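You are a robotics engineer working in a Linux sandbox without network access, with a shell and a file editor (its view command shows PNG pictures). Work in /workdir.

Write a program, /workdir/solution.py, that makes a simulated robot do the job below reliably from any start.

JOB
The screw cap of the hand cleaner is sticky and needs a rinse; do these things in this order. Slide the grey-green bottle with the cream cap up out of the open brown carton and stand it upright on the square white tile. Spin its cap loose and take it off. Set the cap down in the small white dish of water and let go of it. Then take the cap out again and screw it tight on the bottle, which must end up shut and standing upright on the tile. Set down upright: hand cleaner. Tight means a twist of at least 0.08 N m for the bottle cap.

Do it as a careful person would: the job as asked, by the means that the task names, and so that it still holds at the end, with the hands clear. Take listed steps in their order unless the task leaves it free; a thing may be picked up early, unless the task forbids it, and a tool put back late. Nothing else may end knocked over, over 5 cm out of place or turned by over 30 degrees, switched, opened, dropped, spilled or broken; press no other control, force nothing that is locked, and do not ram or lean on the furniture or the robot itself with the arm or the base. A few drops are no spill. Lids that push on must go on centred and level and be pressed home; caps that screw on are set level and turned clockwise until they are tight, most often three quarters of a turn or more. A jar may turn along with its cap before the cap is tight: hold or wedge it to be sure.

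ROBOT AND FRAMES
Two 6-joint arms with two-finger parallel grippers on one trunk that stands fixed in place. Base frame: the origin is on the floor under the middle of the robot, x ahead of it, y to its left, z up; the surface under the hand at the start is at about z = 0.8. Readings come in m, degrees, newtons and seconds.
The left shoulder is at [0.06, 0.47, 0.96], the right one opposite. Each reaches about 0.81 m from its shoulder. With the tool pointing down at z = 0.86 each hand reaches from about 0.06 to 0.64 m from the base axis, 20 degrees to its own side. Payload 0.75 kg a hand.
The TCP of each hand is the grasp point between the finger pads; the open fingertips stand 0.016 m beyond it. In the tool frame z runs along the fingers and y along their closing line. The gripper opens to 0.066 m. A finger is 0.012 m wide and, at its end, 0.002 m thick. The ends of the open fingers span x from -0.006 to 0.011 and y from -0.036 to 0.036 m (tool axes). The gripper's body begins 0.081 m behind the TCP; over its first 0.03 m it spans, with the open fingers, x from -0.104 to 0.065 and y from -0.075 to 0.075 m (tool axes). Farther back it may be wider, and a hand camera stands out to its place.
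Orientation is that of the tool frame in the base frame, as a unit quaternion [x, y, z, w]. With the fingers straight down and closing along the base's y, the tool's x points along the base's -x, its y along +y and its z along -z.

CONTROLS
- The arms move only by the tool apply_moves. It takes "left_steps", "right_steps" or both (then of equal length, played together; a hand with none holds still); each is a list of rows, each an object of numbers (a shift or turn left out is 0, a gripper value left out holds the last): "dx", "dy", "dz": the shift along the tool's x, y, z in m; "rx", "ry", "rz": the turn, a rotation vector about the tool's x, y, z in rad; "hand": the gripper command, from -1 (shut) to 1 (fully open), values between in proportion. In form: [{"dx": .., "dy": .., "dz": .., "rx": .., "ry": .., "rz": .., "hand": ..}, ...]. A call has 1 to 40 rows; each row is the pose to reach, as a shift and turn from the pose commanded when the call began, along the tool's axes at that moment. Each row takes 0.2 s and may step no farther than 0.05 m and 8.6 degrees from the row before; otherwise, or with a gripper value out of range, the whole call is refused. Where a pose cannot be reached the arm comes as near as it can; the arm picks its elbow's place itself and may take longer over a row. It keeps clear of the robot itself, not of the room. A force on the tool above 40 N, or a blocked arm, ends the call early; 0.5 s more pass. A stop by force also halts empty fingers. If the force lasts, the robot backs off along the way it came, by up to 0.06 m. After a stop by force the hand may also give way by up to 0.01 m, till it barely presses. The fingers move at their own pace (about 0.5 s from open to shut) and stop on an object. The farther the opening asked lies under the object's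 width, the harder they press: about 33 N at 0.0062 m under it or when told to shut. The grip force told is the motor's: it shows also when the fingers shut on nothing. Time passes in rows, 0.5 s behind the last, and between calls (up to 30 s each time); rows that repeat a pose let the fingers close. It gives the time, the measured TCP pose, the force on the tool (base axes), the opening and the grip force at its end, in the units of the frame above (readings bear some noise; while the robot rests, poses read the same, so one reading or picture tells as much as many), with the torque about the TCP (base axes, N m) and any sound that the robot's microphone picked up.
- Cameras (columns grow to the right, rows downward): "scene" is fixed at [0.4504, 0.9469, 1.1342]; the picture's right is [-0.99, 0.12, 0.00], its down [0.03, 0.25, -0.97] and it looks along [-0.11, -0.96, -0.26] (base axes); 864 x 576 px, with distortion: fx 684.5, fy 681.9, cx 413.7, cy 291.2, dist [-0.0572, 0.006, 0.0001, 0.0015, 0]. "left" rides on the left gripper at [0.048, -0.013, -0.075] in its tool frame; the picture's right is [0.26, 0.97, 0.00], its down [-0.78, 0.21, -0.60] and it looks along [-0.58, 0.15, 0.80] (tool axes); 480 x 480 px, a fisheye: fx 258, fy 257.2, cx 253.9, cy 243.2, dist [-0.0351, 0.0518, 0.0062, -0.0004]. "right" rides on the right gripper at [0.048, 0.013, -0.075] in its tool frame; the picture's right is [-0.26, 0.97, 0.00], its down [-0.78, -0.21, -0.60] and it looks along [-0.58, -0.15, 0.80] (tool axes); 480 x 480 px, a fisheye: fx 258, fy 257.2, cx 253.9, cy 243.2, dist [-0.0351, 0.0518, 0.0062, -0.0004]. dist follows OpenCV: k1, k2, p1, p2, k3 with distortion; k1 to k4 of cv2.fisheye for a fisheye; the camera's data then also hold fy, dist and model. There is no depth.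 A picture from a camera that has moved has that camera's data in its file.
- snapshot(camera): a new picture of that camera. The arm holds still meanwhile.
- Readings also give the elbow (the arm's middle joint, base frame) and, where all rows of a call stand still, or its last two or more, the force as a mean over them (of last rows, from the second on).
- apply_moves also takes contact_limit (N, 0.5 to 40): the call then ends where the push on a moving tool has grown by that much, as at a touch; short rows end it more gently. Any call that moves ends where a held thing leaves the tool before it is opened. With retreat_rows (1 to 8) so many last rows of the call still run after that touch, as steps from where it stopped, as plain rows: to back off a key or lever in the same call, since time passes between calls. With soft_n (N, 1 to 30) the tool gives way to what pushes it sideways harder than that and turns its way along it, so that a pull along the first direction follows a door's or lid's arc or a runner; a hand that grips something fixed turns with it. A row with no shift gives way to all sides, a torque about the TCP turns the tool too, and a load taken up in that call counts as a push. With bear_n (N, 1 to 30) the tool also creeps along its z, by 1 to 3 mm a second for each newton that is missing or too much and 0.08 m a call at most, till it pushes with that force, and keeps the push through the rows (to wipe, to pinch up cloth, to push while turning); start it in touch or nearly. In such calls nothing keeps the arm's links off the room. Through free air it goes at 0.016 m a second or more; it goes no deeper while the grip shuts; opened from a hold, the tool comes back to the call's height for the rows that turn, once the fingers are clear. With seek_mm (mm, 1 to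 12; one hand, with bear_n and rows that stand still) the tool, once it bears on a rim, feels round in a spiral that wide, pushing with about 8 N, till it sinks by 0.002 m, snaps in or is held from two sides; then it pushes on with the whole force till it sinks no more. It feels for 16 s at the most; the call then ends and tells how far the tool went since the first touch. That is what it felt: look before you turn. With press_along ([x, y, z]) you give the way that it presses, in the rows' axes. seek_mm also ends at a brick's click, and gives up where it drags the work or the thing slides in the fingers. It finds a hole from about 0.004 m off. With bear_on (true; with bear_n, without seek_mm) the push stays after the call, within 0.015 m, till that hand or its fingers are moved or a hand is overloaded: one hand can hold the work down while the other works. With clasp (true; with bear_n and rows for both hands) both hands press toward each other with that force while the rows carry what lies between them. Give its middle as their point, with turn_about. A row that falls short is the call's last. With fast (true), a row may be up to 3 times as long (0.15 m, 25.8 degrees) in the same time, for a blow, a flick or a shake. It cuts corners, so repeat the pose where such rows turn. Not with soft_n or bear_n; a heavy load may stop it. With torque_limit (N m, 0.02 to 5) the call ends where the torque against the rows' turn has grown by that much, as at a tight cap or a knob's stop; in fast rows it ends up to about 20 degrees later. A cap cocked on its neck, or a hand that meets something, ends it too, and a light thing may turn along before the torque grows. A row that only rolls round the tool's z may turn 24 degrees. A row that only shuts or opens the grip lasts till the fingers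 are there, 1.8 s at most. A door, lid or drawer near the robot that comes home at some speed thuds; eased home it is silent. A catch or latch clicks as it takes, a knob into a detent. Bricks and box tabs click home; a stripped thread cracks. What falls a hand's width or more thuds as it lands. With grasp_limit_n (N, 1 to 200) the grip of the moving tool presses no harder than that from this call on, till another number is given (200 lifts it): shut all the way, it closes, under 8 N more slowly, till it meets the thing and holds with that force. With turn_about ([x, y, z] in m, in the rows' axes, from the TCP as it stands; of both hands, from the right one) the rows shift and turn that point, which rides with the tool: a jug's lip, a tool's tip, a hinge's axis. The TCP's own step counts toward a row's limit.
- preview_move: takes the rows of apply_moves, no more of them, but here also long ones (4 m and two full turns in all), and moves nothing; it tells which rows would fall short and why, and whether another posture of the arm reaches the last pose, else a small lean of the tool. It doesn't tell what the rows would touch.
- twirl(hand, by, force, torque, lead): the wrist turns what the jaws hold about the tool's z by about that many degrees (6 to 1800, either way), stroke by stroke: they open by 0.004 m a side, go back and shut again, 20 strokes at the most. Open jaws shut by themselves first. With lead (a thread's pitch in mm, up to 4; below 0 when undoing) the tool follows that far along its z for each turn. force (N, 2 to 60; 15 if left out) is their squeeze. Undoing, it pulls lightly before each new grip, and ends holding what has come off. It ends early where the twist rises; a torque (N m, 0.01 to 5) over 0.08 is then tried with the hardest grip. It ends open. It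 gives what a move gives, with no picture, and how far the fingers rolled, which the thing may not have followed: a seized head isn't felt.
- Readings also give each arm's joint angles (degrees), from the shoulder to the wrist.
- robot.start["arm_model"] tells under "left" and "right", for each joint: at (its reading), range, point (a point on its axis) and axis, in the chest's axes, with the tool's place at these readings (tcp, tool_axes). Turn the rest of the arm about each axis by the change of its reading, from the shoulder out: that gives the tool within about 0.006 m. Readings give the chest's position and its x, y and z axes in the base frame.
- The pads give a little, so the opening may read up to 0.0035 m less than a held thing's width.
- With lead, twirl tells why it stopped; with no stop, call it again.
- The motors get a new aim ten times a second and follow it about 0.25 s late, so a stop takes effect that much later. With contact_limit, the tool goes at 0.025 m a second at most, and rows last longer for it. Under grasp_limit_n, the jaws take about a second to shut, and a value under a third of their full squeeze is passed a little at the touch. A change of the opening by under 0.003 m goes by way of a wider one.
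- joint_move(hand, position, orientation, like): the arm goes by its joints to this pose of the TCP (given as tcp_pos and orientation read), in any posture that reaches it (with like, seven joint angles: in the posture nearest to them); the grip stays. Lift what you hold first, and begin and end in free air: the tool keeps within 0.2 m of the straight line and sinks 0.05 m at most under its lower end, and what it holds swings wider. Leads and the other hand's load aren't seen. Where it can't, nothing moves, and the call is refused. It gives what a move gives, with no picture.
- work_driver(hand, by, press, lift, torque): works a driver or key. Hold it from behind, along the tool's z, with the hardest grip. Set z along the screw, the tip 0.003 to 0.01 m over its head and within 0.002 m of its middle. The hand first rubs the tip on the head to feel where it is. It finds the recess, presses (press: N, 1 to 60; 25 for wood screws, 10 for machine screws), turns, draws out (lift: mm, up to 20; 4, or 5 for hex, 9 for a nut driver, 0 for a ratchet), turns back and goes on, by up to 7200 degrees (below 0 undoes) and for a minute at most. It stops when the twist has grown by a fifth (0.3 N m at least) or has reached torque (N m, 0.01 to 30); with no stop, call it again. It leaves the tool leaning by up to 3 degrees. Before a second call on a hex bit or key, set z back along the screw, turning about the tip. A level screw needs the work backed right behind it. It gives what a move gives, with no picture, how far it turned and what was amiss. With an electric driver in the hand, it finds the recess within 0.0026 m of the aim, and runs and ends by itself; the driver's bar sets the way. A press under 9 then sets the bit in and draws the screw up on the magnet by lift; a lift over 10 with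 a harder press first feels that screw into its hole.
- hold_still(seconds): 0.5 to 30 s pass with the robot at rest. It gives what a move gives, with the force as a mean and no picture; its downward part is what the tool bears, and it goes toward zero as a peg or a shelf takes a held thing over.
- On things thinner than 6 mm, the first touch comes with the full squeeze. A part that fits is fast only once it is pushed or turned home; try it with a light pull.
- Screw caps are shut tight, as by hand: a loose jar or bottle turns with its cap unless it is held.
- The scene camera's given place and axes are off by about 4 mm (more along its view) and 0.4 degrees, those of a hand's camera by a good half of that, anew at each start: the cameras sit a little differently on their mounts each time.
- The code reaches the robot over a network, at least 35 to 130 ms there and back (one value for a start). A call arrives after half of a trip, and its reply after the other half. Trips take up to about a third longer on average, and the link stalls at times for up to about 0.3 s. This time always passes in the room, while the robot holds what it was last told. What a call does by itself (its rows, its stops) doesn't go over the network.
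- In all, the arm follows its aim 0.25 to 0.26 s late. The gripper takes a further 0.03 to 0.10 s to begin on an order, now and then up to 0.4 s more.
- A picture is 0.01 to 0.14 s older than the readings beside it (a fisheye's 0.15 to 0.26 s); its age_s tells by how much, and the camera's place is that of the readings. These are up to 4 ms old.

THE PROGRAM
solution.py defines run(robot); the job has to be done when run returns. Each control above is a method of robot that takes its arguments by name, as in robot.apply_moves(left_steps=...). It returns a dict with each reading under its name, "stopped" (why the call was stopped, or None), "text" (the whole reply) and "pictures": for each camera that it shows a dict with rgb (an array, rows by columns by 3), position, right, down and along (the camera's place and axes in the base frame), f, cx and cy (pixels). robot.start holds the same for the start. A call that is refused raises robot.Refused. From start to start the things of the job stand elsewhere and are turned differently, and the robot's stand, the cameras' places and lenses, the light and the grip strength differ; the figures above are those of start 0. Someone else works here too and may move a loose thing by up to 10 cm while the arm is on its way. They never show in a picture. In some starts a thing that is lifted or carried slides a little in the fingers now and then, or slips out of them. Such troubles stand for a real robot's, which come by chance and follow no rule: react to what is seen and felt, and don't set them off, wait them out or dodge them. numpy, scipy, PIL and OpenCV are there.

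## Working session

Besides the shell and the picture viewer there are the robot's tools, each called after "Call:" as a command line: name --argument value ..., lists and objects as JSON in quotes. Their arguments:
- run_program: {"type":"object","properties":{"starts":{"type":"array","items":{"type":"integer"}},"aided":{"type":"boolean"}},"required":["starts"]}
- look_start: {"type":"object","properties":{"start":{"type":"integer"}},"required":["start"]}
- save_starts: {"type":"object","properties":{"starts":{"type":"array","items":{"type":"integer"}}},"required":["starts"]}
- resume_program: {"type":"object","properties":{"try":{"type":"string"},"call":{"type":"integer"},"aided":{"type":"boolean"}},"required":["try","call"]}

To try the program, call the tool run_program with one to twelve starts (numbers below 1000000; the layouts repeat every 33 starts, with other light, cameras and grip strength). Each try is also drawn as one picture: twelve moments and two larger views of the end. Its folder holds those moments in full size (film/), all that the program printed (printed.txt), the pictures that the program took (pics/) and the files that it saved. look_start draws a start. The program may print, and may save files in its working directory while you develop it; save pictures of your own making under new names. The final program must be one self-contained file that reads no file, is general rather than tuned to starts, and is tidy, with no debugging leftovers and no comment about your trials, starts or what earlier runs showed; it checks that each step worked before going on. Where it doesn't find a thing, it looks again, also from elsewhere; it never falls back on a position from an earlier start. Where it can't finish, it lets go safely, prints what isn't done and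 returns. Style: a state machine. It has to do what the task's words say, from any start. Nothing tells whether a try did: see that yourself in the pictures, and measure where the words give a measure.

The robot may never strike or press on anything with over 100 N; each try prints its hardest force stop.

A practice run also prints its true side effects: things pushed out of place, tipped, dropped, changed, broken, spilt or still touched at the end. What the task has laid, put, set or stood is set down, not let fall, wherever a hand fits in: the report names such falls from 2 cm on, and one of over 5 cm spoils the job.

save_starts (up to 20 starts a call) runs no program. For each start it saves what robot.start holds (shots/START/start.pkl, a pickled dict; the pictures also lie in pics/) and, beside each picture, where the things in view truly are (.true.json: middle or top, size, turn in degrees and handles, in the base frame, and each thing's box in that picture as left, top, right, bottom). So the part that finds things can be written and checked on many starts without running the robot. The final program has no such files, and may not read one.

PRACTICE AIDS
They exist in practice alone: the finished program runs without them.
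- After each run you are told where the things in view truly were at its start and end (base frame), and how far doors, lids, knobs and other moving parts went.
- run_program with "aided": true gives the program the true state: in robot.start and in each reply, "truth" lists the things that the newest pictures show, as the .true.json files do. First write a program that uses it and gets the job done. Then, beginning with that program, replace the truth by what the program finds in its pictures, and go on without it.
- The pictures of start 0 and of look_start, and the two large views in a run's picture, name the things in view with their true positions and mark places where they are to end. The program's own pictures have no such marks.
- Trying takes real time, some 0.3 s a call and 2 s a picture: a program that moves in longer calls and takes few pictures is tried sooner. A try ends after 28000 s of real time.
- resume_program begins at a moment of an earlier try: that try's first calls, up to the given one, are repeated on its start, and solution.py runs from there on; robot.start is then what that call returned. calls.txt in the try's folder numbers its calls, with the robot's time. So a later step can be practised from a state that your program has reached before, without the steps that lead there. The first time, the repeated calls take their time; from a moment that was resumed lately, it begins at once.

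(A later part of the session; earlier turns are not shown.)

```bash
cd /workdir/dev; ls; wc -l p*.py; cat build.sh; cat p0_head.py p1_vision.py
```

```text
a2.py
a3.py
a4.py
arm.py
base.py
build.sh
calls.py
common.py
e1.py
e2.py
e3.py
e4.py
e5.py
e6.py
e7.py
feas.py
kin.py
old_p3_job_v1.py
old_p3_job_v2.py
p0_head.py
p1_vision.py
p2_arm.py
p3_job.py
p9_dev.py
rv.py
shapes.py
sm.sh
st.sh
t1.py
t10.py
t11.py
t12.py
t13.py
t14.py
t15.py
t16.py
t17.py
t18.py
t19.py
t2.py
t20.py
t21.py
t3.py
t4.py
t5.py
t6.py
t7.py
t8.py
t9.py
util.py
v1.py
v2.py
v3.py
v4.py
v5.py
v6.py
vision.py
vt.py
   46 p0_head.py
  238 p1_vision.py
  166 p2_arm.py
  480 p3_job.py
   31 p9_dev.py
  961 total
#!/bin/bash
cd /workdir/dev
if [ "$1" = final ]; then cat p0_head.py p1_vision.py p2_arm.py p3_job.py | grep -v '#dev$' > ../solution.py
else cat p0_head.py p1_vision.py p2_arm.py p9_dev.py p3_job.py > ../solution.py; fi
python -m py_compile ../solution.py && wc -l ../solution.py
"""Rinses the screw cap of the hand cleaner.

The left hand does the work, guided by its own camera: each thing is found by laying a model of its
outline on the picture's edges. The bottle is kept from turning by pressing it onto the tile while the
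cap is twisted. The right hand only watches the tile.
"""
import cv2
import numpy as np
from scipy.spatial.transform import Rotation

UP = np.array([0.0, 0.0, 1.0])


def unit(vectors):
    return vectors / np.maximum(np.linalg.norm(vectors, axis=-1, keepdims=True), 1e-9)


def turn(vector):
    return Rotation.from_rotvec(vector).as_matrix()


def rotvec(matrix):
    return Rotation.from_matrix(matrix).as_rotvec()


def spin(degrees, axis=UP):
    return turn(np.radians(degrees) * axis)


def wrap(degrees):
    return (degrees + 180) % 360 - 180


def angle_between(a, b):
    return np.degrees(np.arccos(np.clip(unit(a) @ unit(b), -1, 1)))


def align(a, b):
    """The smallest turn that takes direction a to direction b."""
    return spin(angle_between(a, b), unit(np.cross(a, b)))


def tool_axes(heading, lean):
    """Tool frame that closes level and points down, leaned toward the heading (degrees)."""
    return spin(heading) @ turn([0, -np.radians(lean), 0]) @ np.diag([-1.0, 1.0, -1.0])


OPPONENT = np.float32([[0.33, 2.0, 0.6], [0.33, -2.0, 0.6], [0.33, 0.0, -1.2]])
FINGER = np.array([[-0.002, -0.001, 0.017], [0.0105, -0.001, 0.017], [-0.002, 0.002, 0.017], [0.0105, 0.002, 0.017],
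                   [-0.028, 0.005, -0.06], [0.03, 0.005, -0.06], [-0.028, 0.04, -0.06], [0.025, 0.04, -0.06]])


class Picture:
    """A camera picture with its lens, its edges and a mask of the pixels that nothing near hides."""

    def __init__(self, data, mount=np.zeros(3)):
        self.data = data
        self.axes = np.array([data["right"], data["down"], data["along"]])
        self.eye = np.array(data["position"]) + mount @ self.axes
        self.rgb = cv2.GaussianBlur(np.float32(data["rgb"]), (0, 0), 0.7)
        self.colour = self.rgb @ OPPONENT
        self.free = np.ones(self.rgb.shape[:2], np.uint8)
        self.fields = {}

    def project(self, points):
        x, y, z = np.moveaxis((points - self.eye) @ self.axes.T, -1, 0)
        k = self.data["dist"]
        if self.data["model"] == "fisheye":
            radius = np.hypot(x, y)
            angle = np.arctan2(radius, z)
            gain = angle * np.polyval([*k[3::-1], 1], np.minimum(angle, 1.3) ** 2) / np.maximum(radius, 1e-9)
            u, v = x * gain, y * gain
        else:
            a, b = x / np.maximum(z, 0.01), y / np.maximum(z, 0.01)
            square = np.minimum(a * a + b * b, 1.5)
            gain = np.polyval([k[4], k[1], k[0], 1], square)
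            u = a * gain + 2 * k[2] * a * b + k[3] * (square + 2 * a * a)
            v = b * gain + 2 * k[3] * a * b + k[2] * (square + 2 * b * b)
        return np.stack([u * self.data["f"] + self.data["cx"], v * self.data["fy"] + self.data["cy"]], -1)

    def ground(self, pixels, point, normal):
        """Where the rays of these pixels meet a plane; rays that miss it are left out."""
        flat = (pixels - [self.data["cx"], self.data["cy"]]) / [self.data["f"], self.data["fy"]]
        angles = np.linspace(0, 1.3, 60)
        side = self.project(self.eye + np.c_[np.sin(angles), 0 * angles, np.cos(angles)] @ self.axes)
        angle = np.interp(np.linalg.norm(flat, axis=1), (side[:, 0] - self.data["cx"]) / self.data["f"], angles)
        rays = np.c_[unit(flat) * np.sin(angle)[:, None], np.cos(angle)] @ self.axes
        rays = rays[rays @ normal < -0.05]
        return self.eye + rays * ((point - self.eye) @ normal / (rays @ normal))[:, None]

    def hide(self, corners):
        """Masks the convex body with these corners."""
        share = np.linspace(0, 1, 6)[:, None, None, None]
        pixels = self.project(share * corners[:, None] + (1 - share) * corners).reshape(-1, 2)
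        cv2.fillConvexPoly(self.free, cv2.convexHull(np.int32(np.round(pixels))), 0)
        self.fields = {}

    @staticmethod
    def sample(image, pixels):
        pixels = np.float32(pixels if pixels.ndim == 3 else pixels[None])
        return cv2.remap(image, pixels, None, cv2.INTER_LINEAR, borderValue=0)

    def tones(self):
        """Blueness and brightness of each pixel, relative to the table's."""
        red, green, blue = np.moveaxis(self.rgb + 10, -1, 0)
        blueness = np.log(blue / red)
        table = (green > np.percentile(green, 60)) & (blueness < np.percentile(blueness[green > np.percentile(green, 60)], 70))
        return blueness - np.median(blueness[table]), green / np.median(green[table])

    def hide_carton(self):
        blueness, brightness = self.tones()
        brown = cv2.morphologyEx(np.uint8((blueness < -0.3) & (brightness < 0.85)), cv2.MORPH_OPEN, np.ones((3, 3)))
        self.free[cv2.dilate(brown, cv2.getStructuringElement(cv2.MORPH_ELLIPSE, (11, 11))) > 0] = 0
        self.fields = {}

    def cabinet(self):
        """Pixels of the blue cabinet, with its worn grey edges."""
        blueness, brightness = self.tones()
        dark = (brightness < 0.7) & (self.free > 0)
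        core = cv2.morphologyEx(np.uint8(dark & (blueness > 0.3)), cv2.MORPH_OPEN, np.ones((5, 5)))
        whole = (cv2.dilate(core, np.ones((25, 25))) > 0) & dark & (blueness > 0.08)
        return np.argwhere(cv2.dilate(np.uint8(whole), np.ones((3, 3)))[::3, ::3])[:, ::-1] * 3.0

    def field(self, blur):
        """Edge directions as doubled angles, of length near 1 on a clear edge."""
        if blur not in self.fields:
            smooth = cv2.GaussianBlur(self.colour, (0, 0), 0.8)
            gx, gy = cv2.Sobel(smooth, -1, 1, 0, scale=1 / 8), cv2.Sobel(smooth, -1, 0, 1, scale=1 / 8)
            xx, yy, xy = (gx * gx).sum(2), (gy * gy).sum(2), (gx * gy).sum(2)
            field = np.dstack([xx - yy, 2 * xy]) * (self.free / (xx + yy + 12))[..., None]
            self.fields[blur] = cv2.GaussianBlur(np.float32(field), (0, 0), blur) if blur else np.float32(field)
        return self.fields[blur]

    def trace(self, points, tangents):
        """Pixels of outline points and the outline's normals there."""
        pixels = self.project(points)
        along = unit(self.project(points + 1e-4 * tangents) - pixels)
        return pixels, np.stack([-along[..., 1], along[..., 0]], -1)


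class Lathe:
    """A turned shape, given as (radius, height, weight of the crease there) from the bottom up."""

    def __init__(self, profile, solid=True):
        self.profile, self.solid, self.least = np.array(profile, float), solid, 0.5

    def outline(self, eye):
        """Points, tangents and weights of the edges that show from the eye, all in the shape's frame."""
        r, z, crease = self.profile.T
        out, up, distance, bearing = np.diff(z), -np.diff(r), np.hypot(*eye[:2]), np.arctan2(eye[1], eye[0])
        level = out * r[1:] - up * (eye[2] - z[1:])
        edges = []
        for k in range(1, len(r) - 1):
            angles = np.linspace(0, 2 * np.pi, int(16 + 1100 * r[k]), endpoint=False)
            below, above = (out[j] * distance * np.cos(angles) > level[j] for j in (k - 1, k))
            weights = np.where(below != above, 1.0, below * crease[k])
            edges += [(r[k], z[k], a, 0, 0, w) for a, w in zip(angles, weights) if w > 0]
        for k in np.flatnonzero(np.abs(level) < np.abs(out) * distance):
            grazing, side = np.arccos(level[k] / (out[k] * distance)), distance / np.hypot(distance, eye[2] - z[k])
            count = int(np.hypot(side * out[k], up[k]) / 0.003)
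            edges += [(r[k] - f * up[k], z[k] + f * out[k], a, -up[k], out[k], 1)
                      for f in (np.arange(count) + 0.5) / max(count, 1) for a in (grazing, -grazing)]
        radius, height, angle, flare, rise, weights = np.array(edges).T
        cos, sin, level = np.cos(angle + bearing), np.sin(angle + bearing), rise == 0
        points = np.c_[radius * cos, radius * sin, height]
        tangents = unit(np.c_[flare * cos - level * sin, flare * sin + level * cos, rise])
        if self.solid:
            rays = points + unit(eye - points) * np.arange(0.002, 0.12, 0.002)[:, None, None]
            weights *= (np.hypot(rays[..., 0], rays[..., 1]) > np.interp(rays[..., 2], z, r) - 0.0003).all(0)
        return points[weights > 0], tangents[weights > 0], weights[weights > 0]


class Wire:
    """A shape of straight edges, each given by its two ends."""

    def __init__(self, segments, spacing):
        rows = [(a + f * (b - a), unit(b - a)) for a, b in np.array(segments, float)
                for f in np.linspace(0.08, 0.92, max(2, int(np.linalg.norm(b - a) / spacing)))]
        (self.points, self.tangents), self.least = np.array(rows).transpose(1, 0, 2), 0.8

    def outline(self, eye):
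        return self.points, self.tangents, np.ones(len(self.points))


def agreement(picture, shape, pos, rot, changes, blur):
    """How well the outline lies on edges, for each change (shift, turn) of the pose."""
    points, tangents, weights = shape.outline((picture.eye - pos) @ rot)
    turns = (turn(changes[:, 3:]) @ rot).transpose(0, 2, 1)
    pixels, normals = picture.trace(points @ turns + (pos + changes[:, :3])[:, None], tangents @ turns)
    field, (nx, ny) = picture.sample(picture.field(blur), pixels), np.moveaxis(normals, -1, 0)
    shown = picture.sample(picture.free, pixels) @ weights
    return (field[..., 0] * (nx * nx - ny * ny) + field[..., 1] * 2 * nx * ny) @ weights / np.maximum(shown, shape.least * weights.sum())


def refine(picture, shape, pos, rot, prior, spread, spans=(6, 4, 3, 2, 2, 2)):
    """Draws the outline onto the nearest edges; the prior pose holds it within about the spread."""
    for span in spans:
        points, tangents, weights = shape.outline((picture.eye - pos) @ rot)
        arms = points @ rot.T
        pixels, normals = picture.trace(arms + pos, tangents @ rot.T)
        steps = np.arange(-span - 1, span + 1.1, 0.5)
        across = pixels[:, None] + steps[:, None] * normals[:, None]
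        sideways = normals[:, None, ::-1] * [-1, 1]
        colours = sum(picture.sample(picture.colour, across + k * sideways) for k in (-1.5, 0, 1.5)) / 3
        strength = np.linalg.norm(colours[:, 2:] - colours[:, :-2], axis=2)
        left, mid, right = strength[:, :-2], strength[:, 1:-1], strength[:, 2:]
        peaks = np.sqrt(mid) * (mid >= left) * (mid >= right) * picture.sample(picture.free, across)[:, 2:-2]
        pick = np.arange(len(peaks)), (peaks * np.exp(-0.5 * (steps[2:-2] / (0.7 * span)) ** 2)).argmax(1)
        misses = steps[2:-2][pick[1]] + 0.25 * (right - left)[pick] / np.maximum((2 * mid - left - right)[pick], 1e-6)
        weights = weights * peaks[pick] ** 4 / (peaks[pick] ** 4 + 25)
        slopes = np.stack([((picture.project(arms + pos + 1e-4 * e) - pixels) * normals).sum(1) / 1e-4 for e in np.eye(3)], 1)
        slopes, misses = np.c_[slopes, np.cross(arms, slopes)], np.where(weights > 0, misses, 0)
        drift, change = np.r_[pos - prior[0], rotvec(rot @ prior[1].T)], np.zeros(6)
        for _ in range(4):
            trust = 0.5 * weights / (1 + ((misses - slopes @ change) / (0.3 * span)) ** 2)
            change = np.linalg.solve(slopes.T * trust @ slopes + np.diag(spread ** -2.0), slopes.T * trust @ misses - drift / spread ** 2)
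        pos, rot = pos + change[:3], turn(change[3:]) @ rot
    return pos, rot


def locate(picture, shape, pos, rot, shift, tilt, twist=0.1, draws=2500):
    """Best pose of the shape within about this shift (m) and tilt (degrees) of the guess, and its score."""
    spread, random = np.r_[np.ones(3) * shift, np.radians([tilt, tilt, twist])], np.random.default_rng(0)
    changes = random.normal(size=(draws, 6)) * spread
    for blur, jitter in ((3.5, 0.25), (2.0, 0.1), (1.0, 0)):
        scores = agreement(picture, shape, pos, rot, changes, blur)
        best = changes[np.argsort(-scores)[:24]]
        changes = np.vstack([best, np.repeat(best, draws // 60, 0) + random.normal(size=(draws // 60 * 24, 6)) * spread * jitter])
    poses = [refine(picture, shape, pos + c[:3], turn(c[3:]) @ rot, (pos, rot), spread) for c in best[:12:3]]
    scores = [agreement(picture, shape, *pose, np.zeros((1, 6)), 0)[0] for pose in poses]
    return *poses[int(np.argmax(scores))], max(scores)


def search(picture, shape, low, high):
    """The best upright pose of the shape between two corners above the table, and its score."""
    random, hits, twist = np.random.default_rng(0), [], 45.0 * (shape is TILE)
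    blueness, brightness = picture.tones()
    fitting = np.uint8((blueness > 0.06) & (brightness > 0.7) | (shape not in WHITE_SPOTS)) * picture.free
    probes = WHITE_SPOTS.get(shape, np.zeros((1, 3)))

    def likeness(places, turns):
        pixels = picture.project(probes @ turns.transpose(0, 2, 1) + places[:, None])
        return picture.sample(fitting, pixels).mean(1) / np.maximum(picture.sample(picture.free, pixels).mean(1), 0.5)

    def best(pos, rot, changes, blur, count):
        changes = changes[likeness(pos + changes[:, :3], turn(changes[:, 3:]) @ rot) > 0.65]
        scores = agreement(picture, shape, pos, rot, changes, blur) if len(changes) else []
        return [(scores[k], pos + changes[k, :3], turn(changes[k, 3:]) @ rot) for k in np.argsort(scores)[-count:]]

    for cell in np.stack(np.meshgrid(*(np.arange(a + 0.03, b + 0.03, 0.06) for a, b in zip(low[:2], high[:2])), low[2]), -1).reshape(-1, 3):
        hits += best(cell, np.eye(3), random.uniform(-1, 1, (2500, 6)) * [0.032, 0.032, 0.02, 0.04, 0.04, np.radians(twist)], 1.5, 6)
    for count, size, blur in ((40, 0.004, 1.0), (12, 0.002, 0.6)):
        hits = [hit for _, pos, rot in sorted(hits, key=lambda hit: -hit[0])[:count]
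                for hit in best(pos, rot, random.normal(size=(250, 6)) * size * np.array([1, 1, 1, 6, 6, twist / 3]), blur, 1)]
    fits = [locate(picture, shape, pos, rot, 0.006, 2, 0.1 + twist / 15, 600) for _, pos, rot in sorted(hits, key=lambda hit: -hit[0])[:4]]
    return max((fit for fit in fits if likeness(fit[0][None], fit[1][None]) > 0.7), key=lambda fit: fit[2], default=(None, None, 0))


BODY_PROFILE = [(0.031, -0.062, 0), (0.031, -0.0343, 0), (0.0252, -0.0171, 0.7), (0.0098, -0.0081, 0)]
CAP_PROFILE = [(0.0098, -0.0076, 0), (0.0126, -0.0076, 0), (0.0126, 0.0053, 0.4), (0.0112, 0.0075, 0.5), (0, 0.0075, 0)]


def capped(gap):
    """The bottle with its cap so far above its tight place."""
    return Lathe(BODY_PROFILE + [(r, z + gap, crease) for r, z, crease in CAP_PROFILE])


BOTTLE = capped(0)
BODY = Lathe(BODY_PROFILE + [(0, -0.0081, 0)])
WHOLE_BODY = Lathe([(0, -0.132, 0), (0.029, -0.132, 0), (0.031, -0.13, 0)] + BODY_PROFILE[1:] + [(0, -0.0081, 0)])
CAP = Lathe(CAP_PROFILE)
CAP_TOP = Lathe([(0.0126, -0.002, 0), (0.0126, 0.001, 0)] + CAP_PROFILE[2:])
DISH = Lathe([(0, 0, 0), (0.02, 0, 0), (0.0295, 0.007, 0), (0.0357, 0.027, 1), (0.0345, 0.027, 0), (0.029, 0.0123, 0.8),
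              (0, 0.0123, 0)], solid=False)
SQUARE = 0.075 * np.array([[1, 1, 0], [-1, 1, 0], [-1, -1, 0], [1, -1, 0]])
TILE = Wire(np.stack([SQUARE, np.roll(SQUARE, 1, 0)], 1), 0.007)
WHITE_SPOTS = {TILE: np.vstack([0.8 * SQUARE, 0.4 * (SQUARE + np.roll(SQUARE, 1, 0)), 0.4 * SQUARE]),
               DISH: 0.16 * SQUARE + [0, 0, 0.018]}
FINGER_EDGES = np.array([[(-0.001, 0, 0.016), (-0.0132, 0.003, -0.02)], [(-0.001, 0, 0.016), (0.0092, 0, 0.016)],
                         [(0.0092, 0.0002, 0.016), (0.0137, 0.0116, -0.008)]])
CAP_HULL = np.array([(0.0145 * np.cos(a), 0.0145 * np.sin(a), z) for a in np.arange(12) * np.pi / 6 for z in (-0.009, 0.009)])

BOTTLE_HULL = np.array([(r * np.cos(a), r * np.sin(a), z) for a in np.arange(12) * np.pi / 6
                        for r, z in ((0.035, -0.135), (0.035, -0.025), (0.015, 0.009))])
```

```bash
cd /workdir/dev; cat p2_arm.py p9_dev.py
```

```text
JOINTS = [0, 1, 3, 4, 5, 6]
STIFFNESS = np.array([4.0, 3.6, 4.0, 1.0, 1.0, 1.0])
ROW_KEYS = ("dx", "dy", "dz", "rx", "ry", "rz")
WRIST_TO_TCP, REACH, LOADED_REACH = 0.2, 0.57, 0.555


class Trouble(Exception):
    """A step did not work out."""


def require(condition, complaint):
    if not condition:
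        raise Trouble(complaint)


class Link:
    """The robot, with its latest readings."""

    def __init__(self, robot):
        self.robot, self.reading = robot, robot.start

    def call(self, name, **args):
        self.reading = getattr(self.robot, name)(**args)
        DEV.call(name, self.reading)  #dev
        return self.reading

    def snapshot(self, camera):
        reply = self.robot.snapshot(camera=camera)
        DEV.snap(camera, reply)  #dev
        return reply["pictures"][camera]


class Arm:
    def __init__(self, link, side):
        self.link, self.side, self.sign = link, side, 1 if side == "left" else -1
        start = link.robot.start
        model, chest, axes = start["arm_model"][side], np.array(start["chest position"]), np.array(start["chest axes"])
        self.zero = np.array(model["at"])[JOINTS]
        self.points = np.array(model["point"])[JOINTS] @ axes + chest
        self.axes = np.array(model["axis"])[JOINTS] @ axes
        self.axes /= np.linalg.norm(self.axes, axis=1)[:, None]
        self.home = np.array(model["tcp"]) @ axes + chest, turn(rotvec((np.array(model["tool_axes"]) @ axes).T))
        self.shoulder = self.points[1]
        self.lag, self.aim, self.mount = np.zeros(6), None, np.zeros(3)

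    def read(self, name): return self.link.reading[f"{self.side}_{name}"]
    @property
    def pos(self): return np.array(self.read("tcp_pos"))
    @property
    def rot(self): return Rotation.from_quat(self.read("orientation")).as_matrix()
    @property
    def joints(self): return self.inverse(self.pos, self.rot, np.array(self.read("joint angles"))[JOINTS])
    def azimuth(self, p): return np.degrees(np.arctan2(p[1] - self.shoulder[1], p[0] - self.shoulder[0]))
    def distance(self, p): return np.linalg.norm((p - self.shoulder)[:2])
    def frame(self, p, lean): return tool_axes(self.azimuth(p), lean)
    def stretch(self, p, R): return np.linalg.norm(p - WRIST_TO_TCP * R[:, 2] - self.shoulder)
    def heading(self, R): return np.degrees(np.arctan2(-R[0, 1], R[1, 1]))

    def calibrate(self, data):
        """Finds how the hand camera sits on its mount from where the fingers show in its picture."""
        picture, edges = Picture(data), FINGER_EDGES + [0, self.read("width") / 2, 0]
        fingers = Wire(np.vstack([edges, edges * [1, -1, 1]]), 0.0015)
        pos, _, score = locate(picture, fingers, self.pos, self.rot, 0.0025, 0.05, 0.05, 900)
        if score > 0.7:
            self.mount = picture.axes @ (self.pos - pos)
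        say('mount', self.mount * 1000, score)  #dev
        return score > 0.7

    def dead_band(self, p, R):
        wrist = p - WRIST_TO_TCP * R[:, 2] - self.shoulder
        return np.array([0.14, 0.35 + 1.8 * np.hypot(*wrist[:2]), 0.24, 0.0, 0.18, 0.0])

    def forward(self, q):
        R, t, axes, points = np.eye(3), np.zeros(3), [], []
        for axis, point, step in zip(self.axes, self.points, turn(self.axes * np.radians(q - self.zero)[:, None])):
            axes.append(R @ axis)
            points.append(R @ point + t)
            t, R = t + R @ (point - step @ point), R @ step
        p = R @ self.home[0] + t
        return p, R @ self.home[1], np.vstack([np.cross(axes, p - np.array(points)).T, WRIST_TO_TCP * np.array(axes).T])

    def inverse(self, p, R, q):
        for _ in range(5):
            p0, R0, J = self.forward(q)
            q = q + np.degrees(np.linalg.solve(J.T @ J + 1e-4 * np.eye(6), J.T @ np.r_[p - p0, WRIST_TO_TCP * rotvec(R @ R0.T)]))
        return q

    def row(self, base, p, R, q, lead):
        """The row that asks for a pose with the joints led by some degrees, and the pose thus commanded."""
        plain_p, plain_R, _ = self.forward(q)
        lead_p, lead_R, _ = self.forward(q + lead)
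        aim = p + lead_p - plain_p, lead_R @ plain_R.T @ R
        step = np.r_[base[1].T @ (aim[0] - base[0]), rotvec(base[1].T @ aim[1])]
        return dict(zip(ROW_KEYS, map(float, step))), aim

    def move(self, p, R, step=0.02, swing=6.0, grip=None, **options):
        """A straight move. Each joint is led by its dead band, which is taken up before the tool sets off."""
        p0, R0, q = self.pos, self.rot, self.joints
        shift, swung = np.asarray(p) - p0, rotvec(R @ R0.T)
        count = int(np.clip(np.ceil(max(np.linalg.norm(shift) / step, np.degrees(np.linalg.norm(swung)) / swing)), 2, 36))
        base, lag, rows = self.forward(q + self.lag)[:2], self.lag.copy(), []
        for k in range(1, count + 1):
            way_p, way_R = p0 + shift * k / count, turn(swung * k / count) @ R0
            before, q = q, self.inverse(way_p, way_R, q)
            way, band = np.sign(q - before), self.dead_band(way_p, way_R)
            slack = way * np.maximum(band - way * lag, 0) * np.clip(np.abs(q - before) * count / 0.06 - 0.5, 0, 1)
            if k == 1 and np.abs(slack).max() > 0.5:
                rows += [self.row(base, p0, R0, before, lag + share * slack)[0] for share in (0.5, 1)]
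                lag += slack
            else:
                lag += np.clip(slack, -1.4, 1.4)
            rows.append(self.row(base, way_p, way_R, q, lag)[0])
        rows = [row if grip is None else {**row, "hand": float(grip)} for row in rows + rows[-1:] * 2]
        reply = self.link.call("apply_moves", **{f"{self.side}_steps": rows}, **options)
        self.lag = np.clip(q + lag - self.joints, -band, band) * (reply["stopped"] is None)
        require(not reply["stopped"], "the arm was stopped")

    def travel(self, p, R, **options):
        """A long move; the turn is split so that the wrist rolls the way its range allows."""
        p0, R0 = self.pos, self.rot
        h0, h1 = self.heading(R0), self.heading(R)
        total = wrap(h1 - self.azimuth(p)) + self.azimuth(p) - wrap(h0 - self.azimuth(p0)) - self.azimuth(p0)
        tilt = rotvec(spin(-h1) @ R @ R0.T @ spin(h0))
        legs = int(abs(total) // 100) + 1
        for f in np.arange(1, legs + 1) / legs:
            self.move(p0 + f * (p - p0), spin(h0 + f * total) @ turn(f * tilt) @ spin(-h0) @ R0, **options)

    def trim(self, p, R, **options):
        """A small correction that leaves out the sticky shoulder where a slight tilt can stand in for it."""
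        J = self.forward(self.joints)[2]
        weight = np.array([1, 1, 1, 0.05, 0.05, 1])
        A = weight[:, None] * J * [1, 0, 1, 1, 1, 1]
        change = J @ np.linalg.solve(A.T @ A + 1e-6 * np.eye(6), A.T @ (weight * np.r_[p - self.pos, WRIST_TO_TCP * rotvec(R @ self.rot.T)]))
        near = turn(change[3:] / WRIST_TO_TCP) @ self.rot
        if np.degrees(np.linalg.norm(rotvec(near @ R.T))) < 1.0 and np.linalg.norm(self.pos + change[:3] - p) < 0.001:
            p, R = self.pos + change[:3], near
        self.move(p, R, **options)

    def settle(self, p, R, tol=0.001, tries=4, **options):
        for k in range(tries):
            error = (self.pos - p) * [1, 1, 0.6]
            off = np.degrees(np.linalg.norm(rotvec(self.rot @ R.T)))
            if np.linalg.norm(error) < tol and off < 1.3:
                break
            go = self.trim if np.linalg.norm(error) < 0.006 and off < 3 else self.move
            go(p, R, **options)

    def anchor(self):
        """Begins a run of open-loop rows from where the tool rests in free air."""
        self.aim = self.forward(self.joints + self.lag)[:2]

    def play(self, poses):
        """Open-loop rows through (position, frame, share of the push, push in N, grip)."""
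        rows, q, base = [], self.joints, self.aim
        for p, R, share, push, grip in poses:
            q = self.inverse(p, R, q)
            lever = -self.forward(q)[2][2]
            pressing = self.dead_band(p, R) * np.clip(lever / 0.1, -1, 1) + push * lever / STIFFNESS
            row, self.aim = self.row(base, p, R, q, self.lag + share * (pressing - self.lag) * [0, 1, 1, 1, 1, 0])
            rows.append({**row, "hand": float(grip)})
        require(not self.link.call("apply_moves", **{f"{self.side}_steps": rows})["stopped"], "the arm was stopped")

    def grip(self, value, rows=3, **options):
        return self.link.call("apply_moves", **{f"{self.side}_steps": [{"hand": float(value)}] * rows}, **options)

import pickle, time, traceback; np.set_printoptions(suppress=True, linewidth=200)
class Dev:
    def __init__(self): self.out = open('out.txt', 'w'); self.log = []; self.n = 0; self.T = {}; self.job = None; self.fits = []; self.r = None
    def say(self, *a): print(f'[{self.n}]', *[np.round(x, 1) if isinstance(x, np.ndarray) else round(x, 2) if isinstance(x, float) else x for x in a], file=self.out, flush=True)
    def truth(self, r):
        for t in r.get('truth', []):
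            k = {'hand cleaner bottle': 'bottle', 'bottle cap': 'cap', 'baking tile': 'tile', 'mixing dish': 'dish', 'open carton': 'carton'}.get(t['name'])
            if k and 'centre' in t:
                if k in ('tile', 'dish', 'carton') and k in self.T and np.linalg.norm(np.subtract(t['centre'], self.T[k]['centre'])) > 0.004: self.say('  !!MOVED', k, self.T[k]['centre'], t['centre'])
                self.T[k] = t
    def call(self, name, r):
        self.n += 1; self.r = r; self.log.append((self.n, name, {k: v for k, v in r.items() if k not in ('pictures', 'truth')}))
        x = ' | '.join(t for t in r['text'].split('\n') if 'joints allow' not in t and not t.startswith(('left_', 'right_', 'chest', 'time', 'stops so far')))
        if x.strip(): self.say('  !!', x[:260])
    def snap(self, cam, r):
        self.n += 1; self.truth(r); self.log.append((self.n, 'snap ' + cam, dict(truth=dict(self.T))))
    def state(self):
        f = lambda t: f"{np.round(np.array(t['centre']) * 1000).astype(int)} y{t['yaw']:.0f} t{t['tilt']}"
        return ' '.join(k[0].upper() + f(self.T[k]) for k in ('bottle', 'cap') if k in self.T)
    def fit(self, picture, shape, pos, rot, score):
        name = next((k for k, v in globals().items() if v is shape), 'BOTTLE')
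        self.fits.append((self.n, name, picture.eye, picture.axes, np.packbits(picture.free), pos, rot, score))
    def see(self, job, picture, shape, pos, rot, score, word='see'):
        if pos is None: return self.say('  ' + word, next((k for k, v in globals().items() if v is shape), 'BOTTLE'), 'nothing')
        self.fit(picture, shape, pos, rot, score); name = self.fits[-1][1]
        t = self.T.get({'TILE': 'tile', 'DISH': 'dish'}.get(name))
        self.say('  ' + word, name, score, (pos * 1000).round().astype(int), 'tilt', np.degrees(rotvec(align(UP, rot[:, 2])))[:2], 'hand', job.in_hand(pos) * 1000, t['centre'] if t else self.state())
    def off_tile(self):
        if 'tile' in self.T and 'bottle' in self.T: return (np.subtract(self.T['bottle']['centre'], self.T['tile']['centre']) @ spin(self.T['tile']['yaw']))[:2] * 1000
    def save(self): pickle.dump((self.log, self.fits), open('log.pkl', 'wb'))
DEV = Dev(); say = DEV.say
```

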